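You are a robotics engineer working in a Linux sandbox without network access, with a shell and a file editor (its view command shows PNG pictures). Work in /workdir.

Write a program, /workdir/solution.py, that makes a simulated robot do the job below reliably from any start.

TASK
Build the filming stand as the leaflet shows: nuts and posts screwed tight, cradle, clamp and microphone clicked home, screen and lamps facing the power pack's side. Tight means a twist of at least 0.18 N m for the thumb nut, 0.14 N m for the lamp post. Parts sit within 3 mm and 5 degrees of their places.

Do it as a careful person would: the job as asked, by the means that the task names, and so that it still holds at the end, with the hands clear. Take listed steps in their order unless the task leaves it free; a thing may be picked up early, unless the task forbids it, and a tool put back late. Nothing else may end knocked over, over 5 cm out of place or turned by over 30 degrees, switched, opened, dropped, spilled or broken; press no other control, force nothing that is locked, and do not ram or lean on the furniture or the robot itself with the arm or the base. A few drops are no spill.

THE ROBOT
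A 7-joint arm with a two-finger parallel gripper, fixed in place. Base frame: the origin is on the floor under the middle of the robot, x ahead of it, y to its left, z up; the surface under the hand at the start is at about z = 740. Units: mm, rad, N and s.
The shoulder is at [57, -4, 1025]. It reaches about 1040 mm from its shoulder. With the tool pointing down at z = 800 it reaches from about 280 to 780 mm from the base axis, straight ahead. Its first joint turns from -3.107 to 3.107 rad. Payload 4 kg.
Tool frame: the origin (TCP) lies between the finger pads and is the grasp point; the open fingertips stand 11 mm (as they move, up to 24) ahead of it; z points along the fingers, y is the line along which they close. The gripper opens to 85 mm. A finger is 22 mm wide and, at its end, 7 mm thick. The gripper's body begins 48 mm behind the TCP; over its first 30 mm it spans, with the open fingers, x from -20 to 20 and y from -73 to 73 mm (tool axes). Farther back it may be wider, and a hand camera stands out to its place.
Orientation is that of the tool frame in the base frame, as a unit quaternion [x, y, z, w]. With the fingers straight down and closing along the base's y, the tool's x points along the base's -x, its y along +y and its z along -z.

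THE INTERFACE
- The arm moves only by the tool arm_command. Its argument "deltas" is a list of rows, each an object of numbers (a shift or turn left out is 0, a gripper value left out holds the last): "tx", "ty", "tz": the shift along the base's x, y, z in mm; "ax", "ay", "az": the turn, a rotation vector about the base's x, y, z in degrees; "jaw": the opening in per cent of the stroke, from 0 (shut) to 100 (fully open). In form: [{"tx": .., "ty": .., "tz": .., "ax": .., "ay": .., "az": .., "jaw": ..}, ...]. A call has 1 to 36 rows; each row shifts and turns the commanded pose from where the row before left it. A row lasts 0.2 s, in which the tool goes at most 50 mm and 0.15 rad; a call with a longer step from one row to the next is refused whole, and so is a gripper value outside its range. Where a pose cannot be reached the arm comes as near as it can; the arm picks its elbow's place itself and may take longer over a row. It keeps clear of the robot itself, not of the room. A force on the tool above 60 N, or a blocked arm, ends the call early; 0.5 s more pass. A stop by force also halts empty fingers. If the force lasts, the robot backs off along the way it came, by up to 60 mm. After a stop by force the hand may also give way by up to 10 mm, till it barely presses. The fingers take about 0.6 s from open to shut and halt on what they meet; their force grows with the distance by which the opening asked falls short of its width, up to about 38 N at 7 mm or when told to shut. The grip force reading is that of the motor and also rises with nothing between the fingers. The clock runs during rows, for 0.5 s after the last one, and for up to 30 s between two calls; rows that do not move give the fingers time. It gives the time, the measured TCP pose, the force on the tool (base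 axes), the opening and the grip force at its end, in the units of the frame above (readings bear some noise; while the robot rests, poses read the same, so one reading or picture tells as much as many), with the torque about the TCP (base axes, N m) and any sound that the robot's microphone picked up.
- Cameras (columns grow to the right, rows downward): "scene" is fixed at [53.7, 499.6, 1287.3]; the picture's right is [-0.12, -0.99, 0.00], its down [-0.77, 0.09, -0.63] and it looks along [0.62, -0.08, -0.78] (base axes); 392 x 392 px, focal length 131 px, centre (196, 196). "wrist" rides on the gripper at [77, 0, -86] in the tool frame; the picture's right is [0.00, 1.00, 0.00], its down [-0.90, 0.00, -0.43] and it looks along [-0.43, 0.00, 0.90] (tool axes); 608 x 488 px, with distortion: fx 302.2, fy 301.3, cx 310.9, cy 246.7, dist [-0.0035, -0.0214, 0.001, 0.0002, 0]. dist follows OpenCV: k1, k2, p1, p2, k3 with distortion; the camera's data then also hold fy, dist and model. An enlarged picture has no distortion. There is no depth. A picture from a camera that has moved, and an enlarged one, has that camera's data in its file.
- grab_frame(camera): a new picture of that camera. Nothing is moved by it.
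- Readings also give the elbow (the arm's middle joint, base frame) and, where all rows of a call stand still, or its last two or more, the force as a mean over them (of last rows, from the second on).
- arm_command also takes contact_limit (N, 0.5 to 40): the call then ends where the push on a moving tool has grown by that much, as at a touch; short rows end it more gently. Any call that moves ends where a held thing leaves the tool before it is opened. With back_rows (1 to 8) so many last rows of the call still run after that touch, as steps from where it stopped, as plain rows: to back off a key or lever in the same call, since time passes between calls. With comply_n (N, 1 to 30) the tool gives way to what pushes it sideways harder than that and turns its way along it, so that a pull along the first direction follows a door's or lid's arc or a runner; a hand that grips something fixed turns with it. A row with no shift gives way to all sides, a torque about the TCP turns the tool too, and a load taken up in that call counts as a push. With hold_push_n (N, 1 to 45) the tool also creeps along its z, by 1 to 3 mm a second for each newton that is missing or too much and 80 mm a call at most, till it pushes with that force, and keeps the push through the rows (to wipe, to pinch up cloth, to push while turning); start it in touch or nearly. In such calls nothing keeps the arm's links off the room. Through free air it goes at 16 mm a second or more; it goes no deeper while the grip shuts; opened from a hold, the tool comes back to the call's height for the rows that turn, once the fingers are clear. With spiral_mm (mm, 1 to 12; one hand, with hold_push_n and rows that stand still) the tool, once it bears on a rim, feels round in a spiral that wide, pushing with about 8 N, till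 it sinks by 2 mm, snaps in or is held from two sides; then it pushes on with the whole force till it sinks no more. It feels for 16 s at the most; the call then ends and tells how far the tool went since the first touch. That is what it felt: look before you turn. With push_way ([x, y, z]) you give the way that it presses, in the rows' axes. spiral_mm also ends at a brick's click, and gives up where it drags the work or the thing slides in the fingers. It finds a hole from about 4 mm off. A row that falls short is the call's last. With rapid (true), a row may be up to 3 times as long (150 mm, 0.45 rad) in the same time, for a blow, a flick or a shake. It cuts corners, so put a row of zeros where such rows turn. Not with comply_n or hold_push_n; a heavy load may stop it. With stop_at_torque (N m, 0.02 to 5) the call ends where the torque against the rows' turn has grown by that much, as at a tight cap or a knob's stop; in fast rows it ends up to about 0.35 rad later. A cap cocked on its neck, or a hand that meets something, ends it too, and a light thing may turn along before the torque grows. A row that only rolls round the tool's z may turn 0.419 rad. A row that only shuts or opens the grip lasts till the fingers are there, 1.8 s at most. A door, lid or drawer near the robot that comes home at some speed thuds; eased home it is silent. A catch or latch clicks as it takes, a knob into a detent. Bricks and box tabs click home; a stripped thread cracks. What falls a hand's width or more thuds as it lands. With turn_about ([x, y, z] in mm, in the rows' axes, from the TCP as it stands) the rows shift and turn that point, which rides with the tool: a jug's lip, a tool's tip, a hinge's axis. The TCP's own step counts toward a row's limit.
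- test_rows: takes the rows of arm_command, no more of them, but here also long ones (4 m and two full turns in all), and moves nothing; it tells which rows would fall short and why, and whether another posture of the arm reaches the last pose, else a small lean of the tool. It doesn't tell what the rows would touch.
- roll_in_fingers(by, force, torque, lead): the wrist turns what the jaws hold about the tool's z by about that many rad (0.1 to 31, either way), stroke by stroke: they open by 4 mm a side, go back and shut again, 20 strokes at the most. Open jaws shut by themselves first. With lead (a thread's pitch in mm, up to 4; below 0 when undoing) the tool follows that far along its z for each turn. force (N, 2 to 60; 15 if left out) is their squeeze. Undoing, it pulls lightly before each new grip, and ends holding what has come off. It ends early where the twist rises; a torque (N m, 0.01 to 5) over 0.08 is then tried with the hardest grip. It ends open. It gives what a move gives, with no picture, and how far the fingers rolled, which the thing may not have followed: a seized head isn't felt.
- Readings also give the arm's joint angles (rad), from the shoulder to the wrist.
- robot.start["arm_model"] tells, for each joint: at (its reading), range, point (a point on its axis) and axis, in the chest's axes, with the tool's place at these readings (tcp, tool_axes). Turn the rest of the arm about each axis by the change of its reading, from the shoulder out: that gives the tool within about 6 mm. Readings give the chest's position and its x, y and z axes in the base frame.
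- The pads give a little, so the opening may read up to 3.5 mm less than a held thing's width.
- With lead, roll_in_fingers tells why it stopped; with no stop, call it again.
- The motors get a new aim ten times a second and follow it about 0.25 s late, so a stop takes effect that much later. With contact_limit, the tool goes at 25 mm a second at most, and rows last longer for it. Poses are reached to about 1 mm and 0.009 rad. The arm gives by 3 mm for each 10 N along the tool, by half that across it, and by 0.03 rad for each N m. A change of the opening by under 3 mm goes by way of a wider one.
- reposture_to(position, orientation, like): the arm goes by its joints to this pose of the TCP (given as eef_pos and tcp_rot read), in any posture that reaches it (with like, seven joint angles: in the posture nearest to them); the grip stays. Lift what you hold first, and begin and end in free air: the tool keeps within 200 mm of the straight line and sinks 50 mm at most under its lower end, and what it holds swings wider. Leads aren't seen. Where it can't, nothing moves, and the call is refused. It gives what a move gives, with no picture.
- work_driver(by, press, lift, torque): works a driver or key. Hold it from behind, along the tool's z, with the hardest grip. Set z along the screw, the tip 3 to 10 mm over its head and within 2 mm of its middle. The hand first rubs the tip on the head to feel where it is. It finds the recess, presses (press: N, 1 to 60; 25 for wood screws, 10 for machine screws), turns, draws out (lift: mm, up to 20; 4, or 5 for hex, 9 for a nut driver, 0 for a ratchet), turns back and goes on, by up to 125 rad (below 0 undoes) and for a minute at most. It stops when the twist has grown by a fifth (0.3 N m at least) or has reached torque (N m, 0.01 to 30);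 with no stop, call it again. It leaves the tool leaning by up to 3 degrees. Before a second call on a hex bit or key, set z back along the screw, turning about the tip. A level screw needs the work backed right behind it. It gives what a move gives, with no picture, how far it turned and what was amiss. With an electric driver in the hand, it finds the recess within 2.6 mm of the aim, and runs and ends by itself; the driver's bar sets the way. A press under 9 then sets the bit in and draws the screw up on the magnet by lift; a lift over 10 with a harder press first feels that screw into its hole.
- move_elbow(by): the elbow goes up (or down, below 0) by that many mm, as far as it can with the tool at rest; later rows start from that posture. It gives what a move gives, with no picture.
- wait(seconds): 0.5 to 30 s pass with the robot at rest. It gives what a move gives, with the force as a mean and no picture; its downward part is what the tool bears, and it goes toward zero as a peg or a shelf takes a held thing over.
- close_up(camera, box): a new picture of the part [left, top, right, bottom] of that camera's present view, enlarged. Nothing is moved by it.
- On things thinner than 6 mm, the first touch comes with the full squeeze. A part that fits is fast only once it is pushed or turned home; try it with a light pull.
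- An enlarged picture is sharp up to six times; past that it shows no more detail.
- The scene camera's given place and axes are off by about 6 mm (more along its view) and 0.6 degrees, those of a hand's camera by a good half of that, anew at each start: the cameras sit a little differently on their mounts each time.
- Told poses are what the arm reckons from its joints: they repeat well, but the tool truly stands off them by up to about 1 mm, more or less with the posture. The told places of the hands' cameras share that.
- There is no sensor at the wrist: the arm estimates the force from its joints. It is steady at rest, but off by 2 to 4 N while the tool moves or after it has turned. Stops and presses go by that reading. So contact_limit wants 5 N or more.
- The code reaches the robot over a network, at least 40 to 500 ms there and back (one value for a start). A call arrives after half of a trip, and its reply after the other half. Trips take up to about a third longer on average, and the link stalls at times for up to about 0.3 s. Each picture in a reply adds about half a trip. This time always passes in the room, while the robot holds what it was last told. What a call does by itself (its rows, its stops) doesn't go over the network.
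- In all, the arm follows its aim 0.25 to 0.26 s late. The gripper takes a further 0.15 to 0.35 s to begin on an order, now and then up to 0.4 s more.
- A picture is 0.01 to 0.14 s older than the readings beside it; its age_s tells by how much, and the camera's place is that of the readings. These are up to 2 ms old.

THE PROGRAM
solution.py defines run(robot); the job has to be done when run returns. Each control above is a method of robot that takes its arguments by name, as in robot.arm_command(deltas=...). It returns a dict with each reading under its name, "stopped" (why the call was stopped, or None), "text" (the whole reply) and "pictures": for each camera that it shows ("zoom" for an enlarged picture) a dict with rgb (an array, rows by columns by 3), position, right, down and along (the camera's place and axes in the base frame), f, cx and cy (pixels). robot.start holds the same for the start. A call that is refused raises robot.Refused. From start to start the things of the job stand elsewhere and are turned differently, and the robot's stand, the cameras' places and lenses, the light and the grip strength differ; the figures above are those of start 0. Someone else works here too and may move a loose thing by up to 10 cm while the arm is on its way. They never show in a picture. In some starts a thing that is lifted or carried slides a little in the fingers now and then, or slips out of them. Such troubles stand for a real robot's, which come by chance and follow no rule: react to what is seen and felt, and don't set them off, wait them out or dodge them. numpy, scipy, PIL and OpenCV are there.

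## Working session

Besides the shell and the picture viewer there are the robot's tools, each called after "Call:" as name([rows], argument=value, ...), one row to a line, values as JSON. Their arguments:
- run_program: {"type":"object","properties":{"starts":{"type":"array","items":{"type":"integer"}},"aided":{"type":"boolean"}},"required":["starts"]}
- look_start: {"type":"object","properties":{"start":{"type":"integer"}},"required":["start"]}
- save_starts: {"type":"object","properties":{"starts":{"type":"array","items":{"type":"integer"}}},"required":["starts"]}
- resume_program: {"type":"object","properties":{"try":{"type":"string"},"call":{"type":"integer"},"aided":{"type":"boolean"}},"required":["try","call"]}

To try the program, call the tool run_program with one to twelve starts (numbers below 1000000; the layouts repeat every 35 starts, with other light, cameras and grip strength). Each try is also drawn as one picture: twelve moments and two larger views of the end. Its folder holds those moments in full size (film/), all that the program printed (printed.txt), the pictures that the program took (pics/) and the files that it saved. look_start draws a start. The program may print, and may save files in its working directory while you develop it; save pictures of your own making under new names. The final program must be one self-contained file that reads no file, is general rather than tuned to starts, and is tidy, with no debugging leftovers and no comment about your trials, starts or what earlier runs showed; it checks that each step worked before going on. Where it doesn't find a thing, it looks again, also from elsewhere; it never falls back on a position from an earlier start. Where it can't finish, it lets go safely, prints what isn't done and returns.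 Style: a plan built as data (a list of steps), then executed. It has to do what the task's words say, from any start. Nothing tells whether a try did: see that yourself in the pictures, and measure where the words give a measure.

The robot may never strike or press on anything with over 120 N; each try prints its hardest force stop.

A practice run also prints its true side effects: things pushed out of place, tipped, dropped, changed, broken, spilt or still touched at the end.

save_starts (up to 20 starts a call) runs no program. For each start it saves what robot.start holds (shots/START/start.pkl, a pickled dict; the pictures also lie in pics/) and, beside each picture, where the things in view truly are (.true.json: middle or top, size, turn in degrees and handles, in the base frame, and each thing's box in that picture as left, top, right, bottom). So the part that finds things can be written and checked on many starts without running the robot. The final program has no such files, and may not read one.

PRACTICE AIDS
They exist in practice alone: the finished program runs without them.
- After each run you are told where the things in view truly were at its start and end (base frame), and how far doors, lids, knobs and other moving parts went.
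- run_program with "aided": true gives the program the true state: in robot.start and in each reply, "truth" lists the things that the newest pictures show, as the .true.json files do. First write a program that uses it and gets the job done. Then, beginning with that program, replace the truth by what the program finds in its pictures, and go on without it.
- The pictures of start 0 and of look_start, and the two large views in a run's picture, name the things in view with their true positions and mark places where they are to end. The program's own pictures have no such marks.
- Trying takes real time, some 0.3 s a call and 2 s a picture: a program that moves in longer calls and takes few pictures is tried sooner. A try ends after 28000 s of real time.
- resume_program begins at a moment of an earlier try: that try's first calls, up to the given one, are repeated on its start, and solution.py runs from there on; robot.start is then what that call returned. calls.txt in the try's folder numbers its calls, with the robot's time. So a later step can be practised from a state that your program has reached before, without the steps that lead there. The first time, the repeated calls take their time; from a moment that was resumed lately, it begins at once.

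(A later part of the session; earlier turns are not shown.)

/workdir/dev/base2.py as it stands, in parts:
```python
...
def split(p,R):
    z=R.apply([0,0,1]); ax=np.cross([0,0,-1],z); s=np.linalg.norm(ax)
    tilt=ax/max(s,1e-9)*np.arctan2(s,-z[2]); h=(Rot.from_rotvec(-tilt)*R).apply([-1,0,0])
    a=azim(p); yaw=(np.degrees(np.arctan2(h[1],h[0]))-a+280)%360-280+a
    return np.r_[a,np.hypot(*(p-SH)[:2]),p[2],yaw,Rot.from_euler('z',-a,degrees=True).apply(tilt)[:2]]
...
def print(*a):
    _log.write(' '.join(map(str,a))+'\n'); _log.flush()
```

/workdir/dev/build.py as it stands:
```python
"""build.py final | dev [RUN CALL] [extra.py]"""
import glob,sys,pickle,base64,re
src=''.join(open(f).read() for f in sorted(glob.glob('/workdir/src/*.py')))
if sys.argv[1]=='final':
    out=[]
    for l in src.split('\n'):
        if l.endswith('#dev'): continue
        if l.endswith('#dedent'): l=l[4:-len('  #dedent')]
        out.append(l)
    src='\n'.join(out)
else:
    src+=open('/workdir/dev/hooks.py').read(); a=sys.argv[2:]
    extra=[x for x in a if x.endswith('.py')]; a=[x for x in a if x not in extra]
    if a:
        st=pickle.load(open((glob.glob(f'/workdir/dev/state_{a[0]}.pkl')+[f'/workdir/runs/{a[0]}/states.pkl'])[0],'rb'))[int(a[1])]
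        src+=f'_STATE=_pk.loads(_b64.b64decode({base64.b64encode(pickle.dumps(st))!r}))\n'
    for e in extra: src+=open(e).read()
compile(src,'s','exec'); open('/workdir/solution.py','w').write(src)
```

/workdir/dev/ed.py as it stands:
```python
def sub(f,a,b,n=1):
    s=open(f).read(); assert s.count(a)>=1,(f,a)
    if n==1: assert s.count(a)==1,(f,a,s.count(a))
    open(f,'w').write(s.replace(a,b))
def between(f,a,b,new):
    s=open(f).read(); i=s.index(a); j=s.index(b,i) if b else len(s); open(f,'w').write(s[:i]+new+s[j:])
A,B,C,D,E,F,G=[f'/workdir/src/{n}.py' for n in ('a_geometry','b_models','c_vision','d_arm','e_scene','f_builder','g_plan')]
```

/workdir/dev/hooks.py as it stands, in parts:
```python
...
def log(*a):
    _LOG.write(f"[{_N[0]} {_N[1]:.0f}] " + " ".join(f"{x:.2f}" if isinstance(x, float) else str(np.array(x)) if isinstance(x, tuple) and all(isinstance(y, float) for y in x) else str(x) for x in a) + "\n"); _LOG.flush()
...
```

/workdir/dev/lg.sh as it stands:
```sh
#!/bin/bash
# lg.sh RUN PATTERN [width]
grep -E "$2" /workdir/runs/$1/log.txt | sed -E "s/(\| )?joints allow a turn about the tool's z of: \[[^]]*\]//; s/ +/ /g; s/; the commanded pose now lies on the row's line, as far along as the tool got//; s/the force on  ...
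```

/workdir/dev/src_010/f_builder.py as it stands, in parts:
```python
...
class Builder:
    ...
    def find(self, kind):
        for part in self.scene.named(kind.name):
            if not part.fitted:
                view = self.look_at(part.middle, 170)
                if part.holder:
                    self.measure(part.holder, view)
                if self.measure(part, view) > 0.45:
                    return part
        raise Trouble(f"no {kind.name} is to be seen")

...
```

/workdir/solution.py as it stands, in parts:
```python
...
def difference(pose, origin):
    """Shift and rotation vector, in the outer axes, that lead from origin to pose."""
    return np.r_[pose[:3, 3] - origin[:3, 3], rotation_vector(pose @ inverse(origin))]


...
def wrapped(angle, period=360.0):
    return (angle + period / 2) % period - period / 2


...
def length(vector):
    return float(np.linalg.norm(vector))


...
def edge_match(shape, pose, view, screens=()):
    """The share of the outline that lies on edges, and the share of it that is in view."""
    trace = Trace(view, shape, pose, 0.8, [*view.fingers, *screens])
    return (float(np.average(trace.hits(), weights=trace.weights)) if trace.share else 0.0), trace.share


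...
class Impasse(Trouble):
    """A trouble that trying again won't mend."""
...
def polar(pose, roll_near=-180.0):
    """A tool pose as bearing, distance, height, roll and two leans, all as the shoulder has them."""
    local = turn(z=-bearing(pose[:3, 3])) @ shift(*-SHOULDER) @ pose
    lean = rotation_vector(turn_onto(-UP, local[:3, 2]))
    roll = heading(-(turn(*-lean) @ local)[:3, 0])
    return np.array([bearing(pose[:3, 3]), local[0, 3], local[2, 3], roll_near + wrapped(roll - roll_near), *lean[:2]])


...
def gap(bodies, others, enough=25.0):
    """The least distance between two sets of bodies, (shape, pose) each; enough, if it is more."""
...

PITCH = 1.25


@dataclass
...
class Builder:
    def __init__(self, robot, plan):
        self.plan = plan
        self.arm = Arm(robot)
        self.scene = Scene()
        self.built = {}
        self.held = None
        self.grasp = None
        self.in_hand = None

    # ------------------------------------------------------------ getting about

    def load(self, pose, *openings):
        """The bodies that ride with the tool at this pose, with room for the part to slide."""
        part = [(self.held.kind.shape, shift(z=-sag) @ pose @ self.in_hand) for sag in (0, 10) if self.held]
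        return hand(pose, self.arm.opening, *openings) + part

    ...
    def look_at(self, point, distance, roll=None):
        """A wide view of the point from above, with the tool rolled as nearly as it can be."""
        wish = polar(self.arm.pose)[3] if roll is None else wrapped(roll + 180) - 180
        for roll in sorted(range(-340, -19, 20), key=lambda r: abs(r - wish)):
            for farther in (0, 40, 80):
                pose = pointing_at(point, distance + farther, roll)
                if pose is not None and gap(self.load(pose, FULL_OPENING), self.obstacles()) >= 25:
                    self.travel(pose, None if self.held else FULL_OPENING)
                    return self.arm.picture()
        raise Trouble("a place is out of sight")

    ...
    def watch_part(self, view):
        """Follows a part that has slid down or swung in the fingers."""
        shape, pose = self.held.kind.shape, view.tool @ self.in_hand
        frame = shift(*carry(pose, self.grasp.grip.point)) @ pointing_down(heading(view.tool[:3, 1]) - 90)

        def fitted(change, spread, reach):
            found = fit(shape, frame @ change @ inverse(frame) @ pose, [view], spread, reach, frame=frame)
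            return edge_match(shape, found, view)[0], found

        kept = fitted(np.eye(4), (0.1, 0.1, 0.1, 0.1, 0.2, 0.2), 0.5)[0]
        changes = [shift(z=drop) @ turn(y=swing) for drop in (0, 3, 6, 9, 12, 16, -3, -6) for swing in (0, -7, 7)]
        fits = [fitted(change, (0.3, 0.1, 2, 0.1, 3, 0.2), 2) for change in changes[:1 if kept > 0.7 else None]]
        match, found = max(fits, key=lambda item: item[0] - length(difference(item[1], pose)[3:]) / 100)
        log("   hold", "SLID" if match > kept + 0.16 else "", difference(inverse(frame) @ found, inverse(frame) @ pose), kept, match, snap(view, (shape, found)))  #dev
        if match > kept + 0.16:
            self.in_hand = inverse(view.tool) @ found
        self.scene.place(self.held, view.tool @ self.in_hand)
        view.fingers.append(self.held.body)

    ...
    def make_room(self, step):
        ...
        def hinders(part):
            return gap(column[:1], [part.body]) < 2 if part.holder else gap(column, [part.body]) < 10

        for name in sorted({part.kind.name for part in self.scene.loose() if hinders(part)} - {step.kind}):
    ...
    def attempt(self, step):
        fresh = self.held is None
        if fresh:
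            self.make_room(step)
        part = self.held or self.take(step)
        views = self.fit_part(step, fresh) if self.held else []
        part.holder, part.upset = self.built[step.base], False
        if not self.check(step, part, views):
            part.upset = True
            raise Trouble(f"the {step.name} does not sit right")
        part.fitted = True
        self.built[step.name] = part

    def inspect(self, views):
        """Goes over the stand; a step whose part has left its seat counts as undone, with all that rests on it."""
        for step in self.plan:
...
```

View /workdir/pics/m.png

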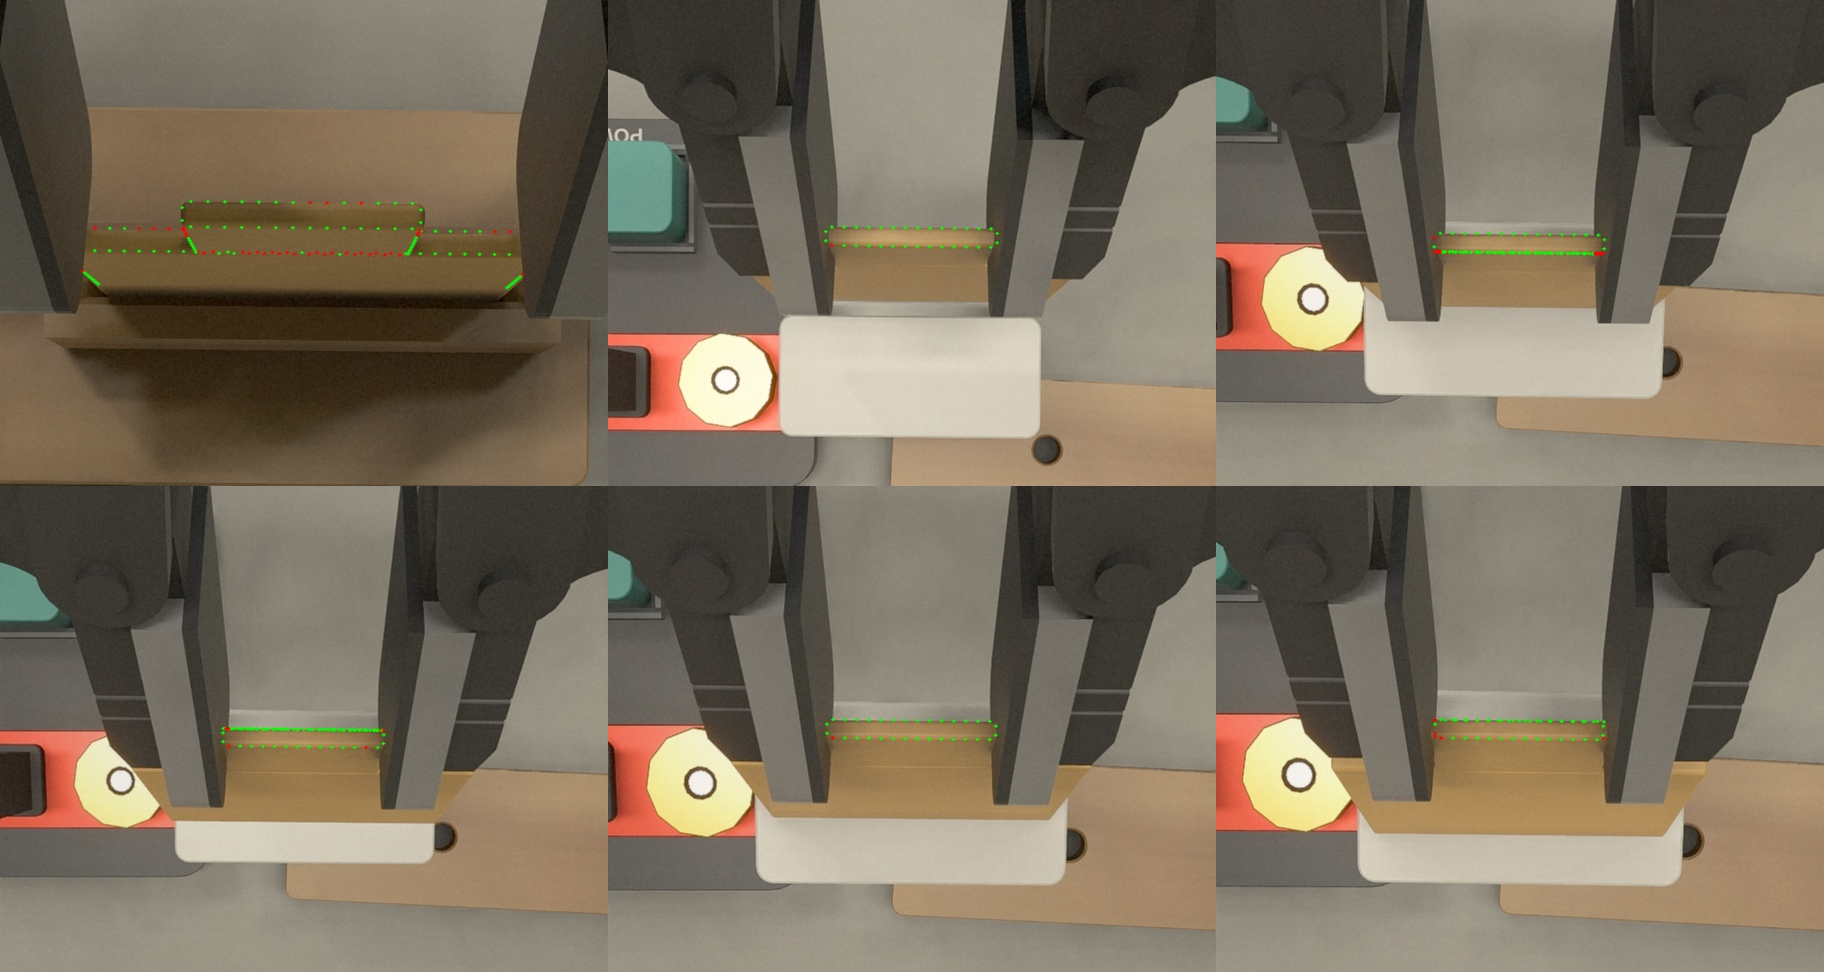

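```bash
cd /workdir; python3 - <<'EOF'
import glob,re
for f in sorted(glob.glob('runs/0[12]*/log.txt')):
    if f<'runs/015': continue
    step='';L=open(f).read().split('\n')
    for i,l in enumerate(L):
        if 'STEP' in l: step=l.split('STEP')[1]
        if 'SLID' in l:
            v=[float(x) for x in re.findall(r'\[([^\]]*)\]',l)[1].split()]
            if abs(v[4])>2.5:
                nxt=next((x for x in L[i:] if 'STEP' in x or 'TROUBLE' in x),'')
                print(f[5:-8],step,v[2],v[4],l.split(']')[-1][:11],'->',nxt.split('] ')[-1][:40])
EOF
grep -n -B1 -A4 '^FILTER =' src/b_models.py; grep -n -A28 '^class Trace' src/c_vision.py
```

```text
017_start71  left filter -0.19 -2.65  0.42 0.59  -> STEP right filter
020_start161  remote 3.94 -9.08  0.31 0.57  -> TROUBLE the robot refused: row 1 steps f
020_start161  remote 3.92 -9.1  0.26 0.57  -> TROUBLE the robot refused: row 1 steps f
020_start161  remote 7.73 9.5  0.25 0.62  -> TROUBLE the robot refused: row 1 steps f
029_start235  right filter -1.53 -9.65  0.69 0.91  -> TROUBLE the filter did not go in
029_start236  phone 0.99 4.94  0.44 0.65  -> STEP clamp
31-    *[lathe([(5.4, -4.5), (5.4, -4.4)], at=(x, 15.4)) for x in (-34.2, -48.2)])], 2.0)
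32:FILTER = Shape([box((-24.8, 24.8), (-1.15, 1.15), (0, 43), "wood"),
33-                box((-10.8, 10.8), (-1.15, 1.15), (42, 58.2), "wood")], 1.5)
34-CLAMP = Shape([slab(49.8, 17.4, 2, (0, 4.5), "dark"), *mirrored([box((-24, 24), (4.4, 8.7), (-8, 0), "dark")], 1),
35-               lathe([(7.7, 4.5), (7.7, 15)], "yellow"), disc(5.5, 15, "dark")], 1.5)
36-MICROPHONE = Shape([lathe([(9.4, 0), (9.4, 22)], "any"), lathe([(8, 22), (8, 36), (5.55, 40)], "grey"),
120:class Trace:
121-    """A model's outline in one view, with the picture's edges within reach (mm) across it."""
122-
123-    def __init__(self, view, shape, pose, reach, screens=()):
124-        points, strokes = shape.outline(view.eye(pose))
125-        points, strokes = carry(pose, points), strokes @ pose[:3, :3].T
126-        seen = view.shows(points, screens)
127-        self.share = seen.mean() if len(seen) else 0.0
128-        self.points = points[seen]
129-        if not seen.any():
130-            return
131-        self.pixels, depth = view.project(self.points)
132-        along = view.project(self.points + strokes[seen])[0] - self.pixels
133-        self.weights = np.linalg.norm(along, axis=1) + 1e-6
134-        along /= self.weights[:, None]
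135-        across = along[:, ::-1] * [-1, 1]
136-        self.scale = view.focal / np.median(depth)
137-        self.lengths = self.weights / self.scale
138-        self.weights /= self.weights.mean()
139-        slant = -((self.pixels - view.centre) * across).sum(axis=1) / view.focal
140-        self.slopes = np.c_[across, slant] @ view.pose[:3, :3].T * (view.focal / depth)[:, None]
141-        self._find_edges(view, along, across, int(reach * self.scale) + 4)
142-
143-    def _find_edges(self, view, along, across, span):
144-        steps = np.arange(-span - 2.0, span + 3)
145-        grid = (self.pixels[:, None, None] + across[:, None, None] * steps[None, :, None, None]
146-                + along[:, None, None] * np.array([-2.0, 0, 2])[None, None, :, None])
147-        tone = view.sample(view.tone, grid)
148-        profile = tone.mean(axis=2)
```

```bash
cd /workdir; for r in runs/02[79]_*; do grep SAVED $r/log.txt | awk -F'[][ ]' -v r=$r '{d=$3-p; if(d>m)m=d; p=$3} END{printf "%s:%d ", substr(r,6), m}'; done; echo
cat > /tmp/e3.py <<'EOF'
exec(open('/workdir/dev/ed.py').read())
sub(F,'''        wish = polar(self.arm.pose)[3] if roll is None else wrapped(roll + 180) - 180
        for roll in sorted(range(-340, -19, 20), key=lambda r: abs(r - wish)):
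            for farther in (0, 40, 80):
''','''        if self.arm.reply["time"] > self.last_gain + PATIENCE:
            raise Impasse("the work makes no headway")
        wish = polar(self.arm.pose)[3] if roll is None else wrapped(roll + 180) - 180
        rolls = sorted(range(-340, -19, 20), key=lambda r: abs(r - wish))
        for spans in ((0, 40, 80), (120, 170)):
            for roll, farther in product(rolls, spans):
''')
sub(F,'''PITCH = 1.25
''','''PITCH = 1.25
PATIENCE = 1300.0  # how many seconds the work may go on without a part being fitted
''')
sub(F,'''        self.in_hand = None

''','''        self.in_hand = None
        self.last_gain = robot.start["time"]

''')
sub(F,'''        self.built[step.name] = part

''','''        self.built[step.name] = part
        self.last_gain = self.arm.reply["time"]

''')
sub(F,'''            return edge_match(shape, found, view)[0], found

''','''            return edge_match(shape, found, view)[0] - length(difference(found, pose)[3:]) / 40, found

''')
sub(F,'''(0.3, 0.1, 2, 0.1, 3, 0.2), 2)''','''(0.3, 0.1, 2, 0.1, 1, 0.2), 2)''')
sub(F,'''max(fits, key=lambda item: item[0] - length(difference(item[1], pose)[3:]) / 100)''','''max(fits, key=lambda item: item[0])''')
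sub(F,'''            return gap(column[:1], [part.body]) < 2 if part.holder else gap(column, [part.body]) < 10
''','''            if part.holder:
                return part.holder.kind.name != step.kind and gap(column[:1], [part.body]) < 2
            return gap(column, [part.body]) < 10
''')
EOF
python3 /tmp/e3.py; python3 dev/build.py final; awk 'length>120' solution.py; grep -nE '#dev|log\(|snap\(|pickle|open\(' solution.py; python3 -m pyflakes solution.py 2>&1 | head -3; sed -n 1,25p solution.py; dev/lg.sh 029_start231 'travel|UNFOLDED' 120 | head -16; python3 -c "
import pickle; print(pickle.load(open('/workdir/shots/0/start.pkl','rb'))['time'])"; cp solution.py dev/final_030.py; cp -r src dev/src_030
```

```text
027_start210:551 027_start212:320 027_start214:219 027_start215:301 027_start218:409 027_start219:352 027_start223:240 027_start224:431 027_start225:219 027_start230:404 029_start212:254 029_start214:253 029_start231:464 029_start232:205 029_start233:387 029_start234:8217 029_start235:2826 029_start236:658 029_start237:208 029_start238:631 
492:        self.tone = np.log(cv2.GaussianBlur(self.rgb.astype(np.float32), (0, 0), 0.8) + 20)
python3.13: No module named pyflakes
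"""Builds the filming stand of the leaflet with a one-armed robot and its wrist camera.

Every thing is known as a small solid model. Its pose is found by laying the model's
outline on the edges in the pictures. PLAN lists the leaflet's steps; run() works it off.
Lengths are in mm and angles in degrees; a pose is a 4 x 4 matrix.
"""
from collections import Counter
from contextlib import suppress
from copy import copy
from dataclasses import dataclass, field
from functools import cached_property
from itertools import islice, product

import cv2
import numpy as np
from numpy.lib.stride_tricks import sliding_window_view
from scipy import sparse
from scipy.spatial import ConvexHull
from scipy.spatial.distance import cdist
from scipy.spatial.transform import Rotation


# ---------------------------------------------------------------- poses

UP = np.array([0.0, 0.0, 1.0])
[2 8] UNFOLDED [ 1. 15. 0. 74. 0. 92. 90.] F[1.5, -0.9, -0.8] T[0.22, 0.24, 0.04] w85.2 g0.0 
[3 11] travel [ 507.1 212.5 1050. 125.4 180. ] rows 1 7 None 
[5 15] travel [472.6 293.8 930. 135.5 180. ] rows 1 5 None 
[8 20] travel [472.6 293.8 930. 35.5 180. ] rows 1 14 None 
[10 24] travel [472.6 293.8 930. -64.5 180. ] rows 1 14 None 
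[13 33] travel [ 339.6 603.4 1035. -94.6 170. ] rows 1 10 None 
[15 36] travel [ 361.4 410.6 1039.5 -106.3 180. ] rows 1 6 None 
[17 39] travel [ 361.4 170.6 1039.5 -130.5 180. ] rows 1 8 None 
[19 42] travel [ 361.3 -69.4 1039.5 -173. 180. ] rows 1 7 None 
[22 58] UNFOLDED [-1. -1. 12. 92. 0. 89. 90.] F[0.9, -1.0, -1.1] T[0.36, 0.3, 0.01] w85.2 g0.0 
[23 65] travel [ 621.3 -69.4 1039.5 -167.1 180. ] rows 1 33 None 
[25 68] travel [ 621.4 170.6 1039.5 -143.1 180. ] rows 1 7 None 
[27 71] travel [ 579.4 379.8 1035. -123.5 170. ] rows 1 7 None 
[31 76] travel [ 554.4 572.9 1021.4 -109.6 160. ] rows 1 6 None 
[33 112] travel [ 455.7 -149.3 917. 179.3 180. ] rows 1 24 None 
[35 119] travel [ 455.2 -149.5 813. -16.9 180. ] rows 1 23 None 
0.0
```

```bash
cd /workdir; sed -i 's/^PATIENCE = 1300.0/PATIENCE = 1000.0/' src/f_builder.py; python3 dev/build.py final; cp solution.py dev/final_030.py; cp src/* dev/src_030/; python3 -c "import solution" && grep -n -A16 'def look_at' solution.py; rm -rf __pycache__
```

```text
1756:    def look_at(self, point, distance, roll=None):
1757-        """A wide view of the point from above, with the tool rolled as nearly as it can be."""
1758-        if self.arm.reply["time"] > self.last_gain + PATIENCE:
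1759-            raise Impasse("the work makes no headway")
1760-        wish = polar(self.arm.pose)[3] if roll is None else wrapped(roll + 180) - 180
1761-        rolls = sorted(range(-340, -19, 20), key=lambda r: abs(r - wish))
1762-        for spans in ((0, 40, 80), (120, 170)):
1763-            for roll, farther in product(rolls, spans):
1764-                pose = pointing_at(point, distance + farther, roll)
1765-                if pose is not None and gap(self.load(pose, FULL_OPENING), self.obstacles()) >= 25:
1766-                    self.travel(pose, None if self.held else FULL_OPENING)
1767-                    return self.arm.picture()
1768-        raise Trouble("a place is out of sight")
1769-
1770-    # ------------------------------------------------------------ finding things
1771-
1772-    def work_places(self):
```

Call:
run_program(starts=[240,241,242,243,244,245,246,247,248,249,250,251])

```text
start 240: the program ran to its end; ended at 1640 s after 591 calls; force stops 0; side effects: none; picture: runs/030_start240/film.png
truly, at the start (base frame, mm): cross bar middle [655.0, 15.0, 759.0], turned -91.0 degrees; spacer tube middle [363.0, 401.0, 757.0], turned -81.0 degrees; video lamp middle [383.0, -162.0, 764.0], turned 172.0 degrees; warm filter middle [667.0, -208.0, 775.0], turned -90.0 degrees; spacer tube middle [403.0, 444.0, 757.0], turned 27.0 degrees; video lamp middle [723.0, -388.0, 764.0], turned 171.0 degrees; warm filter middle [667.0, -292.0, 775.0], turned -90.0 degrees; filming phone middle [728.0, 323.0, 774.0], turned -109.0 degrees; foam windscreen middle [408.0, -17.0, 755.0], turned 175.0 degrees; power pack middle [555.0, -376.0, 752.0], turned 129.0 degrees; shutter remote middle [380.0, -77.0, 747.0], turned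 32.0 degrees; thumb nut middle [339.0, 51.0, 747.0], turned 58.0 degrees; lamp post middle [476.0, -136.0, 768.0], turned -171.0 degrees; thumb nut middle [420.0, 262.0, 747.0], turned 91.0 degrees; lamp post middle [763.0, -275.0, 768.0], turned 39.0 degrees; phone cradle middle [586.0, 296.0, 771.0], turned -100.0 degrees
truly, at the end (base frame, mm): cross bar middle [549.0, 41.0, 797.0], turned -89.0 degrees; spacer tube middle [548.0, 135.0, 771.0], turned -98.0 degrees; video lamp middle [548.0, -107.0, 866.0], turned -89.0 degrees; warm filter middle [531.0, 189.0, 875.0], turned 90.0 degrees; spacer tube middle [550.0, -53.0, 771.0], turned -20.0 degrees; video lamp middle [543.0, 189.0, 866.0], turned -90.0 degrees; warm filter middle [536.0, -107.0, 875.0], turned -89.0 degrees; filming phone middle [549.0, 41.0, 830.0], turned -89.0 degrees; foam windscreen middle [549.0, 41.0, 912.0], turned -173.0 degrees; power pack middle [485.0, 70.0, 766.0], turned -90.0 degrees; shutter remote middle [486.0, -15.0, 761.0], turned 50.0 degrees; thumb nut middle [548.0, 135.0, 804.0], turned 33.0 degrees; lamp post middle [552.0, -107.0, 825.0], turned -176.0 degrees; thumb nut middle [550.0, -53.0, 804.0], turned 37.0 degrees; lamp post middle [546.0, 189.0, 825.0], turned 94.0 degrees; phone cradle middle [549.0, 41.0, 816.0], turned -89.0 degrees

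start 241: the program ran to its end; ended at 1235 s after 535 calls; force stops 0; side effects: none; picture: runs/030_start241/film.png
truly, at the start (base frame, mm): cross bar middle [781.0, 16.0, 759.0], turned -91.0 degrees; video lamp middle [576.0, -278.0, 764.0], turned 88.0 degrees; warm filter middle [777.0, -230.0, 775.0], turned -91.0 degrees; video lamp middle [533.0, -141.0, 764.0], turned -142.0 degrees; warm filter middle [776.0, -314.0, 775.0], turned -91.0 degrees; filming phone middle [786.0, 324.0, 774.0], turned -90.0 degrees; foam windscreen middle [469.0, 191.0, 755.0], turned 63.0 degrees; power pack middle [441.0, -96.0, 752.0], turned 28.0 degrees; shutter remote middle [639.0, -205.0, 747.0], turned 32.0 degrees; thumb nut middle [533.0, 234.0, 747.0], turned 94.0 degrees; lamp post middle [480.0, 102.0, 768.0], turned -150.0 degrees; lamp post middle [601.0, -137.0, 768.0], turned 89.0 degrees; phone cradle middle [689.0, 319.0, 771.0], turned -107.0 degrees; top clamp middle [454.0, 275.0, 751.0], turned -111.0 degrees; microphone middle [525.0, 292.0, 769.0], turned -119.0 degrees; stand foot middle [622.0, 40.0, 776.0], turned -90.0 degrees
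truly, at the end (base frame, mm): cross bar middle [650.0, 40.0, 797.0], turned -90.0 degrees; spacer tube middle [650.0, 134.0, 771.0], turned -108.0 degrees; video lamp middle [646.0, 187.0, 866.0], turned -88.0 degrees; warm filter middle [635.0, 186.0, 875.0], turned 91.0 degrees; spacer tube middle [650.0, -54.0, 771.0], turned -22.0 degrees; video lamp middle [647.0, -109.0, 866.0], turned -90.0 degrees; warm filter middle [636.0, -109.0, 875.0], turned -90.0 degrees; filming phone middle [651.0, 39.0, 830.0], turned -90.0 degrees; foam windscreen middle [650.0, 39.0, 912.0], turned 46.0 degrees; power pack middle [586.0, 70.0, 766.0], turned 90.0 degrees; shutter remote middle [587.0, -15.0, 761.0], turned 62.0 degrees; thumb nut middle [650.0, 134.0, 804.0], turned 14.0 degrees; lamp post middle [650.0, 188.0, 825.0], turned -130.0 degrees; thumb nut middle [650.0, -54.0, 804.0], turned -34.0 degrees; lamp post middle [651.0, -108.0, 825.0], turned 61.0 degrees; phone cradle middle [650.0, 40.0, 816.0], turned -90.0 degrees

start 242: the program ran to its end; ended at 1275 s after 544 calls; force stops 0; side effects: none; picture: runs/030_start242/film.png
truly, at the start (base frame, mm): cross bar middle [575.0, 422.0, 759.0], turned -40.0 degrees; spacer tube middle [494.0, 100.0, 757.0], turned -176.0 degrees; video lamp middle [670.0, 191.0, 764.0], turned 168.0 degrees; warm filter middle [756.0, 264.0, 775.0], turned -34.0 degrees; spacer tube middle [238.0, 536.0, 757.0], turned 162.0 degrees; video lamp middle [751.0, 56.0, 764.0], turned 166.0 degrees; warm filter middle [825.0, 217.0, 775.0], turned -34.0 degrees; filming phone middle [395.0, 602.0, 774.0], turned -46.0 degrees; foam windscreen middle [112.0, 538.0, 755.0], turned 78.0 degrees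; power pack middle [602.0, 82.0, 752.0], turned -113.0 degrees; shutter remote middle [836.0, 394.0, 747.0], turned 53.0 degrees; thumb nut middle [258.0, 448.0, 747.0], turned -176.0 degrees; lamp post middle [701.0, 125.0, 768.0], turned -123.0 degrees; thumb nut middle [179.0, 450.0, 747.0], turned -78.0 degrees; lamp post middle [856.0, 104.0, 768.0], turned 119.0 degrees; phone cradle middle [326.0, 548.0, 771.0], turned -46.0 degrees
truly, at the end (base frame, mm): cross bar middle [501.0, 347.0, 797.0], turned 135.0 degrees; spacer tube middle [568.0, 281.0, 771.0], turned -148.0 degrees; video lamp middle [394.0, 449.0, 866.0], turned -46.0 degrees; warm filter middle [385.0, 441.0, 875.0], turned 135.0 degrees; spacer tube middle [435.0, 412.0, 771.0], turned 151.0 degrees; video lamp middle [604.0, 240.0, 866.0], turned -46.0 degrees; warm filter middle [595.0, 232.0, 875.0], turned -46.0 degrees; filming phone middle [501.0, 347.0, 830.0], turned -45.0 degrees; foam windscreen middle [501.0, 347.0, 912.0], turned 34.0 degrees; power pack middle [435.0, 323.0, 766.0], turned -45.0 degrees; shutter remote middle [496.0, 263.0, 761.0], turned 27.0 degrees; thumb nut middle [568.0, 280.0, 804.0], turned 119.0 degrees; lamp post middle [397.0, 452.0, 825.0], turned -134.0 degrees; thumb nut middle [435.0, 413.0, 804.0], turned -122.0 degrees; lamp post middle [606.0, 242.0, 825.0], turned 140.0 degrees; phone cradle middle [501.0, 347.0, 816.0], turned -45.0 degrees

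start 243: the program ran to its end; ended at 1482 s after 611 calls; force stops 0; side effects: none; picture: runs/030_start243/film.png
truly, at the start (base frame, mm): cross bar middle [481.0, 481.0, 759.0], turned -58.0 degrees; spacer tube middle [165.0, 578.0, 757.0], turned 152.0 degrees; video lamp middle [403.0, 111.0, 764.0], turned 84.0 degrees; warm filter middle [673.0, 260.0, 775.0], turned -60.0 degrees; spacer tube middle [110.0, 417.0, 757.0], turned -89.0 degrees; video lamp middle [519.0, 189.0, 764.0], turned 163.0 degrees; warm filter middle [715.0, 187.0, 775.0], turned -60.0 degrees; filming phone middle [295.0, 673.0, 774.0], turned -36.0 degrees; foam windscreen middle [127.0, 690.0, 755.0], turned 48.0 degrees; power pack middle [234.0, 248.0, 752.0], turned -11.0 degrees; shutter remote middle [653.0, 123.0, 747.0], turned 180.0 degrees; thumb nut middle [103.0, 483.0, 747.0], turned 128.0 degrees; lamp post middle [294.0, 178.0, 768.0], turned -61.0 degrees; thumb nut middle [40.0, 532.0, 747.0], turned -119.0 degrees; lamp post middle [234.0, 485.0, 768.0], turned 88.0 degrees; phone cradle middle [243.0, 585.0, 771.0], turned -45.0 degrees
truly, at the end (base frame, mm): cross bar middle [395.0, 383.0, 797.0], turned -45.0 degrees; video lamp middle [288.0, 484.0, 866.0], turned -44.0 degrees; warm filter middle [490.0, 268.0, 875.0], turned -46.0 degrees; spacer tube middle [330.0, 448.0, 771.0], turned -100.0 degrees; video lamp middle [498.0, 276.0, 866.0], turned -45.0 degrees; warm filter middle [280.0, 476.0, 875.0], turned 135.0 degrees; filming phone middle [396.0, 382.0, 830.0], turned -45.0 degrees; foam windscreen middle [396.0, 382.0, 912.0], turned 22.0 degrees; power pack middle [330.0, 358.0, 766.0], turned 135.0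 degrees; shutter remote middle [390.0, 298.0, 761.0], turned -150.0 degrees; thumb nut middle [462.0, 316.0, 804.0], turned 86.0 degrees; lamp post middle [501.0, 279.0, 825.0], turned -52.0 degrees; thumb nut middle [329.0, 448.0, 804.0], turned 163.0 degrees; lamp post middle [290.0, 486.0, 825.0], turned 167.0 degrees; phone cradle middle [395.0, 383.0, 816.0], turned -44.0 degrees; top clamp middle [396.0, 382.0, 863.0], turned -45.0 degrees

start 244: the program ran to its end; ended at 1229 s after 531 calls; force stops 0; side effects: none; picture: runs/030_start244/film.png
truly, at the start (base frame, mm): cross bar middle [466.0, 512.0, 759.0], turned -45.0 degrees; spacer tube middle [239.0, 396.0, 757.0], turned -167.0 degrees; video lamp middle [583.0, 334.0, 764.0], turned -43.0 degrees; warm filter middle [637.0, 234.0, 775.0], turned -42.0 degrees; spacer tube middle [217.0, 549.0, 757.0], turned -64.0 degrees; video lamp middle [688.0, 391.0, 764.0], turned -58.0 degrees; warm filter middle [700.0, 179.0, 775.0], turned -42.0 degrees; filming phone middle [318.0, 750.0, 774.0], turned -45.0 degrees; foam windscreen middle [186.0, 463.0, 755.0], turned 85.0 degrees; power pack middle [604.0, 105.0, 752.0], turned 26.0 degrees; shutter remote middle [512.0, 320.0, 747.0], turned -13.0 degrees; thumb nut middle [214.0, 334.0, 747.0], turned -168.0 degrees; lamp post middle [480.0, 612.0, 768.0], turned -36.0 degrees; lamp post middle [512.0, 156.0, 768.0], turned 90.0 degrees; phone cradle middle [242.0, 697.0, 771.0], turned -46.0 degrees; top clamp middle [384.0, 234.0, 751.0], turned 153.0 degrees
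truly, at the end (base frame, mm): cross bar middle [396.0, 452.0, 797.0], turned -45.0 degrees; video lamp middle [499.0, 346.0, 866.0], turned -45.0 degrees; warm filter middle [491.0, 338.0, 875.0], turned 135.0 degrees; spacer tube middle [329.0, 519.0, 771.0], turned -64.0 degrees; video lamp middle [288.0, 553.0, 866.0], turned -44.0 degrees; warm filter middle [281.0, 545.0, 875.0], turned 135.0 degrees; filming phone middle [396.0, 452.0, 830.0], turned -45.0 degrees; foam windscreen middle [396.0, 453.0, 912.0], turned 68.0 degrees; power pack middle [329.0, 428.0, 766.0], turned 136.0 degrees; shutter remote middle [390.0, 369.0, 761.0], turned -17.0 degrees; thumb nut middle [329.0, 519.0, 804.0], turned 170.0 degrees; lamp post middle [291.0, 557.0, 825.0], turned 17.0 degrees; thumb nut middle [462.0, 386.0, 804.0], turned 105.0 degrees; lamp post middle [501.0, 348.0, 825.0], turned 136.0 degrees; phone cradle middle [396.0, 452.0, 816.0], turned -44.0 degrees; top clamp middle [396.0, 452.0, 863.0], turned -45.0 degrees

start 245: the program ran to its end; ended at 1297 s after 546 calls; force stops 0; side effects: none; picture: runs/030_start245/film.png
truly, at the start (base frame, mm): cross bar middle [524.0, 435.0, 759.0], turned -41.0 degrees; spacer tube middle [457.0, 166.0, 757.0], turned 136.0 degrees; video lamp middle [542.0, 85.0, 764.0], turned -22.0 degrees; warm filter middle [659.0, 169.0, 775.0], turned -28.0 degrees; spacer tube middle [82.0, 452.0, 757.0], turned -16.0 degrees; video lamp middle [458.0, 65.0, 764.0], turned 44.0 degrees; warm filter middle [733.0, 129.0, 775.0], turned -28.0 degrees; filming phone middle [285.0, 644.0, 774.0], turned -51.0 degrees; foam windscreen middle [196.0, 714.0, 755.0], turned -131.0 degrees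; power pack middle [658.0, 24.0, 752.0], turned 169.0 degrees; shutter remote middle [412.0, 108.0, 747.0], turned -109.0 degrees; thumb nut middle [259.0, 450.0, 747.0], turned -47.0 degrees; lamp post middle [377.0, 203.0, 768.0], turned -102.0 degrees; thumb nut middle [89.0, 516.0, 747.0], turned -115.0 degrees; lamp post middle [820.0, 267.0, 768.0], turned -135.0 degrees; phone cradle middle [277.0, 546.0, 771.0], turned -45.0 degrees
truly, at the end (base frame, mm): cross bar middle [431.0, 347.0, 797.0], turned 135.0 degrees; spacer tube middle [498.0, 280.0, 771.0], turned 119.0 degrees; video lamp middle [533.0, 240.0, 866.0], turned -45.0 degrees; warm filter middle [316.0, 441.0, 875.0], turned 135.0 degrees; spacer tube middle [364.0, 413.0, 771.0], turned -51.0 degrees; video lamp middle [324.0, 449.0, 866.0], turned -44.0 degrees; warm filter middle [525.0, 232.0, 875.0], turned -45.0 degrees; filming phone middle [431.0, 348.0, 830.0], turned -45.0 degrees; foam windscreen middle [431.0, 348.0, 912.0], turned 151.0 degrees; power pack middle [364.0, 322.0, 766.0], turned -45.0 degrees; shutter remote middle [425.0, 263.0, 761.0], turned -35.0 degrees; thumb nut middle [365.0, 413.0, 804.0], turned -38.0 degrees; lamp post middle [326.0, 452.0, 825.0], turned -73.0 degrees; thumb nut middle [498.0, 280.0, 804.0], turned 167.0 degrees; lamp post middle [536.0, 243.0, 825.0], turned -134.0 degrees; phone cradle middle [431.0, 347.0, 816.0], turned -45.0 degrees

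start 246: the program ran to its end; ended at 2064 s after 631 calls; force stops 0; side effects: none; picture: runs/030_start246/film.png
truly, at the start (base frame, mm): cross bar middle [600.0, 481.0, 759.0], turned -42.0 degrees; spacer tube middle [221.0, 509.0, 757.0], turned 3.0 degrees; video lamp middle [642.0, 320.0, 764.0], turned 22.0 degrees; warm filter middle [772.0, 308.0, 775.0], turned -66.0 degrees; video lamp middle [706.0, 147.0, 764.0], turned -34.0 degrees; warm filter middle [807.0, 232.0, 775.0], turned -66.0 degrees; filming phone middle [399.0, 695.0, 774.0], turned -59.0 degrees; foam windscreen middle [226.0, 396.0, 755.0], turned 123.0 degrees; power pack middle [626.0, 199.0, 752.0], turned -127.0 degrees; shutter remote middle [459.0, 236.0, 747.0], turned -148.0 degrees; thumb nut middle [343.0, 514.0, 747.0], turned -87.0 degrees; lamp post middle [623.0, 91.0, 768.0], turned -117.0 degrees; thumb nut middle [189.0, 550.0, 747.0], turned 49.0 degrees; lamp post middle [547.0, 232.0, 768.0], turned -136.0 degrees; phone cradle middle [323.0, 646.0, 778.0], turned 138.0 degrees; top clamp middle [342.0, 323.0, 751.0], turned 111.0 degrees
truly, at the end (base frame, mm): cross bar middle [502.0, 416.0, 797.0], turned 135.0 degrees; spacer tube middle [435.0, 483.0, 771.0], turned 83.0 degrees; video lamp middle [607.0, 176.0, 764.0], turned -75.0 degrees; warm filter middle [772.0, 308.0, 775.0], turned -66.0 degrees; spacer tube middle [568.0, 351.0, 771.0], turned 35.0 degrees; video lamp middle [706.0, 147.0, 764.0], turned -34.0 degrees; warm filter middle [807.0, 232.0, 775.0], turned -66.0 degrees; filming phone middle [399.0, 695.0, 774.0], turned -59.0 degrees; foam windscreen middle [226.0, 396.0, 755.0], turned 123.0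 degrees; power pack middle [435.0, 393.0, 766.0], turned -45.0 degrees; shutter remote middle [495.0, 333.0, 761.0], turned -132.0 degrees; thumb nut middle [435.0, 483.0, 804.0], turned -77.0 degrees; lamp post middle [607.0, 312.0, 825.0], turned -100.0 degrees; thumb nut middle [568.0, 351.0, 804.0], turned -17.0 degrees; lamp post middle [397.0, 521.0, 825.0], turned -97.0 degrees; phone cradle middle [448.0, 406.0, 764.0], turned 135.0 degrees
Not done: cradle, left lamp, right lamp, left filter, right filter, phone, clamp, microphone, windscreen (the cradle can't be grasped where it is)

start 247: the program ran to its end; ended at 1636 s after 612 calls; force stops 0; side effects: none; picture: runs/030_start247/film.png
truly, at the start (base frame, mm): cross bar middle [502.0, 478.0, 759.0], turned -44.0 degrees; spacer tube middle [157.0, 433.0, 757.0], turned 142.0 degrees; video lamp middle [258.0, 355.0, 764.0], turned -102.0 degrees; warm filter middle [690.0, 390.0, 775.0], turned -48.0 degrees; spacer tube middle [352.0, 297.0, 757.0], turned 175.0 degrees; video lamp middle [784.0, 226.0, 764.0], turned -82.0 degrees; warm filter middle [746.0, 328.0, 775.0], turned -48.0 degrees; filming phone middle [342.0, 680.0, 774.0], turned -37.0 degrees; foam windscreen middle [207.0, 485.0, 755.0], turned 74.0 degrees; power pack middle [543.0, 241.0, 752.0], turned -122.0 degrees; shutter remote middle [469.0, 137.0, 747.0], turned 54.0 degrees; lamp post middle [645.0, 160.0, 768.0], turned 166.0 degrees; thumb nut middle [69.0, 509.0, 747.0], turned -133.0 degrees; lamp post middle [698.0, 181.0, 768.0], turned 88.0 degrees; phone cradle middle [253.0, 635.0, 771.0], turned -42.0 degrees; top clamp middle [33.0, 588.0, 751.0], turned -13.0 degrees
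truly, at the end (base frame, mm): cross bar middle [430.0, 417.0, 797.0], turned -45.0 degrees; spacer tube middle [498.0, 352.0, 771.0], turned 111.0 degrees; video lamp middle [533.0, 310.0, 866.0], turned -45.0 degrees; warm filter middle [525.0, 302.0, 875.0], turned -45.0 degrees; spacer tube middle [364.0, 484.0, 771.0], turned -155.0 degrees; video lamp middle [322.0, 519.0, 866.0], turned -45.0 degrees; warm filter middle [314.0, 511.0, 875.0], turned -45.0 degrees; filming phone middle [430.0, 417.0, 830.0], turned -45.0 degrees; foam windscreen middle [430.0, 417.0, 912.0], turned 71.0 degrees; power pack middle [364.0, 394.0, 766.0], turned -45.0 degrees; shutter remote middle [425.0, 333.0, 761.0], turned 87.0 degrees; thumb nut middle [498.0, 351.0, 804.0], turned 12.0 degrees; lamp post middle [535.0, 313.0, 825.0], turned 169.0 degrees; thumb nut middle [365.0, 484.0, 804.0], turned 172.0 degrees; lamp post middle [325.0, 522.0, 825.0], turned 140.0 degrees; phone cradle middle [430.0, 417.0, 816.0], turned -45.0 degrees

start 248: the program ran to its end; ended at 1603 s after 686 calls; force stops 0; side effects: none; picture: runs/030_start248/film.png
truly, at the start (base frame, mm): cross bar middle [471.0, 557.0, 759.0], turned -41.0 degrees; spacer tube middle [57.0, 593.0, 757.0], turned 133.0 degrees; video lamp middle [524.0, 250.0, 764.0], turned -132.0 degrees; warm filter middle [629.0, 381.0, 775.0], turned -51.0 degrees; spacer tube middle [234.0, 346.0, 757.0], turned 122.0 degrees; video lamp middle [624.0, 250.0, 764.0], turned 59.0 degrees; warm filter middle [683.0, 316.0, 775.0], turned -51.0 degrees; filming phone middle [252.0, 803.0, 774.0], turned -43.0 degrees; foam windscreen middle [13.0, 643.0, 755.0], turned -38.0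 degrees; power pack middle [495.0, 349.0, 752.0], turned -146.0 degrees; shutter remote middle [720.0, 401.0, 747.0], turned -131.0 degrees; thumb nut middle [184.0, 532.0, 747.0], turned -47.0 degrees; lamp post middle [247.0, 409.0, 768.0], turned 104.0 degrees; thumb nut middle [192.0, 451.0, 747.0], turned 74.0 degrees; lamp post middle [436.0, 264.0, 768.0], turned 63.0 degrees; phone cradle middle [185.0, 725.0, 771.0], turned -41.0 degrees
truly, at the end (base frame, mm): cross bar middle [361.0, 488.0, 797.0], turned -45.0 degrees; video lamp middle [462.0, 380.0, 866.0], turned -43.0 degrees; warm filter middle [629.0, 380.0, 775.0], turned -51.0 degrees; spacer tube middle [427.0, 422.0, 771.0], turned 128.0 degrees; video lamp middle [254.0, 590.0, 866.0], turned -45.0 degrees; warm filter middle [683.0, 316.0, 775.0], turned -50.0 degrees; filming phone middle [252.0, 803.0, 774.0], turned -43.0 degrees; foam windscreen middle [13.0, 643.0, 755.0], turned -38.0 degrees; power pack middle [294.0, 464.0, 766.0], turned -45.0 degrees; shutter remote middle [354.0, 404.0, 761.0], turned -97.0 degrees; thumb nut middle [294.0, 554.0, 804.0], turned -92.0 degrees; lamp post middle [257.0, 593.0, 825.0], turned 136.0 degrees; thumb nut middle [427.0, 422.0, 804.0], turned -13.0 degrees; lamp post middle [465.0, 382.0, 825.0], turned 76.0 degrees; phone cradle middle [361.0, 488.0, 816.0], turned -45.0 degrees; top clamp middle [111.0, 840.0, 751.0], turned -120.0 degrees
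Not done: left filter, right filter, phone, clamp, microphone, windscreen (the filter did not go in)

start 249: the program ran to its end; ended at 1655 s after 628 calls; force stops 0; side effects: none; picture: runs/030_start249/film.png
truly, at the start (base frame, mm): cross bar middle [554.0, 467.0, 759.0], turned -37.0 degrees; spacer tube middle [323.0, 338.0, 757.0], turned -95.0 degrees; video lamp middle [564.0, 177.0, 764.0], turned 47.0 degrees; warm filter middle [765.0, 297.0, 775.0], turned -25.0 degrees; spacer tube middle [365.0, 262.0, 757.0], turned -51.0 degrees; video lamp middle [643.0, 251.0, 764.0], turned -159.0 degrees; warm filter middle [842.0, 262.0, 775.0], turned -25.0 degrees; filming phone middle [354.0, 685.0, 774.0], turned -13.0 degrees; foam windscreen middle [181.0, 454.0, 755.0], turned -68.0 degrees; power pack middle [677.0, 124.0, 752.0], turned 78.0 degrees; shutter remote middle [484.0, 78.0, 747.0], turned -152.0 degrees; thumb nut middle [108.0, 504.0, 747.0], turned -169.0 degrees; lamp post middle [442.0, 197.0, 768.0], turned 168.0 degrees; thumb nut middle [273.0, 492.0, 747.0], turned 100.0 degrees; lamp post middle [306.0, 262.0, 768.0], turned -125.0 degrees; phone cradle middle [301.0, 584.0, 771.0], turned -45.0 degrees
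truly, at the end (base frame, mm): cross bar middle [467.0, 381.0, 797.0], turned 135.0 degrees; spacer tube middle [400.0, 448.0, 771.0], turned -96.0 degrees; video lamp middle [569.0, 273.0, 866.0], turned -45.0 degrees; warm filter middle [352.0, 477.0, 875.0], turned 135.0 degrees; spacer tube middle [532.0, 315.0, 771.0], turned -48.0 degrees; video lamp middle [360.0, 484.0, 866.0], turned -45.0 degrees; warm filter middle [560.0, 265.0, 875.0], turned -45.0 degrees; filming phone middle [467.0, 381.0, 830.0], turned -45.0 degrees; foam windscreen middle [468.0, 381.0, 912.0], turned -82.0 degrees; power pack middle [400.0, 358.0, 766.0], turned 135.0 degrees; shutter remote middle [460.0, 297.0, 761.0], turned -121.0 degrees; thumb nut middle [533.0, 315.0, 804.0], turned 120.0 degrees; lamp post middle [571.0, 276.0, 825.0], turned 164.0 degrees; thumb nut middle [400.0, 448.0, 804.0], turned 78.0 degrees; lamp post middle [363.0, 487.0, 825.0], turned -104.0 degrees; phone cradle middle [467.0, 381.0, 816.0], turned -45.0 degrees

start 250: the program ran to its end; ended at 1432 s after 579 calls; force stops 0; side effects: none; picture: runs/030_start250/film.png
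truly, at the start (base frame, mm): cross bar middle [468.0, 454.0, 759.0], turned -45.0 degrees; video lamp middle [517.0, 266.0, 764.0], turned -122.0 degrees; spacer tube middle [149.0, 432.0, 757.0], turned 152.0 degrees; video lamp middle [578.0, 42.0, 764.0], turned 103.0 degrees; filming phone middle [254.0, 683.0, 774.0], turned -33.0 degrees; foam windscreen middle [43.0, 497.0, 755.0], turned 144.0 degrees; power pack middle [830.0, 349.0, 752.0], turned 22.0 degrees; shutter remote middle [583.0, 219.0, 747.0], turned 56.0 degrees; lamp post middle [647.0, 257.0, 768.0], turned 164.0 degrees; thumb nut middle [182.0, 466.0, 747.0], turned 43.0 degrees; lamp post middle [530.0, 164.0, 768.0], turned -124.0 degrees; phone cradle middle [242.0, 581.0, 771.0], turned -45.0 degrees; top clamp middle [243.0, 318.0, 751.0], turned -136.0 degrees; microphone middle [136.0, 512.0, 769.0], turned -58.0 degrees; microphone block middle [136.0, 512.0, 747.0], turned -58.0 degrees; cradle block middle [242.0, 581.0, 746.0], turned -45.0 degrees
truly, at the end (base frame, mm): cross bar middle [395.0, 382.0, 797.0], turned -45.0 degrees; video lamp middle [496.0, 275.0, 866.0], turned -46.0 degrees; warm filter middle [488.0, 267.0, 875.0], turned -45.0 degrees; video lamp middle [288.0, 485.0, 866.0], turned -46.0 degrees; warm filter middle [280.0, 477.0, 875.0], turned 135.0 degrees; filming phone middle [394.0, 382.0, 830.0], turned -45.0 degrees; foam windscreen middle [394.0, 382.0, 912.0], turned 113.0 degrees; power pack middle [329.0, 358.0, 766.0], turned 135.0 degrees; shutter remote middle [389.0, 297.0, 761.0], turned 102.0 degrees; thumb nut middle [329.0, 448.0, 804.0], turned -99.0 degrees; lamp post middle [291.0, 487.0, 825.0], turned -135.0 degrees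; thumb nut middle [462.0, 315.0, 804.0], turned -8.0 degrees; lamp post middle [499.0, 277.0, 825.0], turned -103.0 degrees; phone cradle middle [395.0, 382.0, 816.0], turned -45.0 degrees; top clamp middle [394.0, 382.0, 863.0], turned -46.0 degrees; microphone middle [394.0, 382.0, 890.0], turned -87.0 degrees

start 251: the program ran to its end; ended at 1176 s after 501 calls; force stops 0; side effects: none; picture: runs/030_start251/film.png
truly, at the start (base frame, mm): cross bar middle [620.0, -25.0, 759.0], turned -86.0 degrees; spacer tube middle [514.0, 394.0, 757.0], turned 61.0 degrees; video lamp middle [532.0, -304.0, 764.0], turned -180.0 degrees; spacer tube middle [739.0, 243.0, 757.0], turned 168.0 degrees; video lamp middle [326.0, -117.0, 764.0], turned 10.0 degrees; filming phone middle [613.0, 253.0, 774.0], turned -90.0 degrees; foam windscreen middle [393.0, 451.0, 755.0], turned 78.0 degrees; power pack middle [398.0, -206.0, 752.0], turned 18.0 degrees; thumb nut middle [312.0, 293.0, 747.0], turned -161.0 degrees; lamp post middle [423.0, -284.0, 768.0], turned -162.0 degrees; thumb nut middle [451.0, 211.0, 747.0], turned -55.0 degrees; lamp post middle [352.0, -285.0, 768.0], turned 121.0 degrees; phone cradle middle [533.0, 230.0, 771.0], turned -83.0 degrees; top clamp middle [312.0, 372.0, 751.0], turned 80.0 degrees; microphone middle [409.0, 306.0, 769.0], turned -96.0 degrees; microphone block middle [409.0, 306.0, 747.0], turned -96.0 degrees
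truly, at the end (base frame, mm): cross bar middle [499.0, -9.0, 797.0], turned 91.0 degrees; spacer tube middle [498.0, 84.0, 771.0], turned 37.0 degrees; video lamp middle [497.0, -157.0, 866.0], turned -89.0 degrees; warm filter middle [485.0, -157.0, 875.0], turned -89.0 degrees; spacer tube middle [500.0, -103.0, 771.0], turned 19.0 degrees; video lamp middle [494.0, 139.0, 866.0], turned -90.0 degrees; warm filter middle [483.0, 139.0, 875.0], turned 90.0 degrees; filming phone middle [499.0, -9.0, 830.0], turned -90.0 degrees; foam windscreen middle [500.0, -9.0, 912.0], turned 35.0 degrees; power pack middle [435.0, 20.0, 766.0], turned 91.0 degrees; shutter remote middle [436.0, -65.0, 761.0], turned 1.0 degrees; thumb nut middle [498.0, 85.0, 804.0], turned 149.0 degrees; lamp post middle [501.0, -157.0, 825.0], turned -150.0 degrees; thumb nut middle [500.0, -103.0, 804.0], turned -89.0 degrees; lamp post middle [498.0, 139.0, 825.0], turned -179.0 degrees; phone cradle middle [499.0, -9.0, 816.0], turned -90.0 degrees
```

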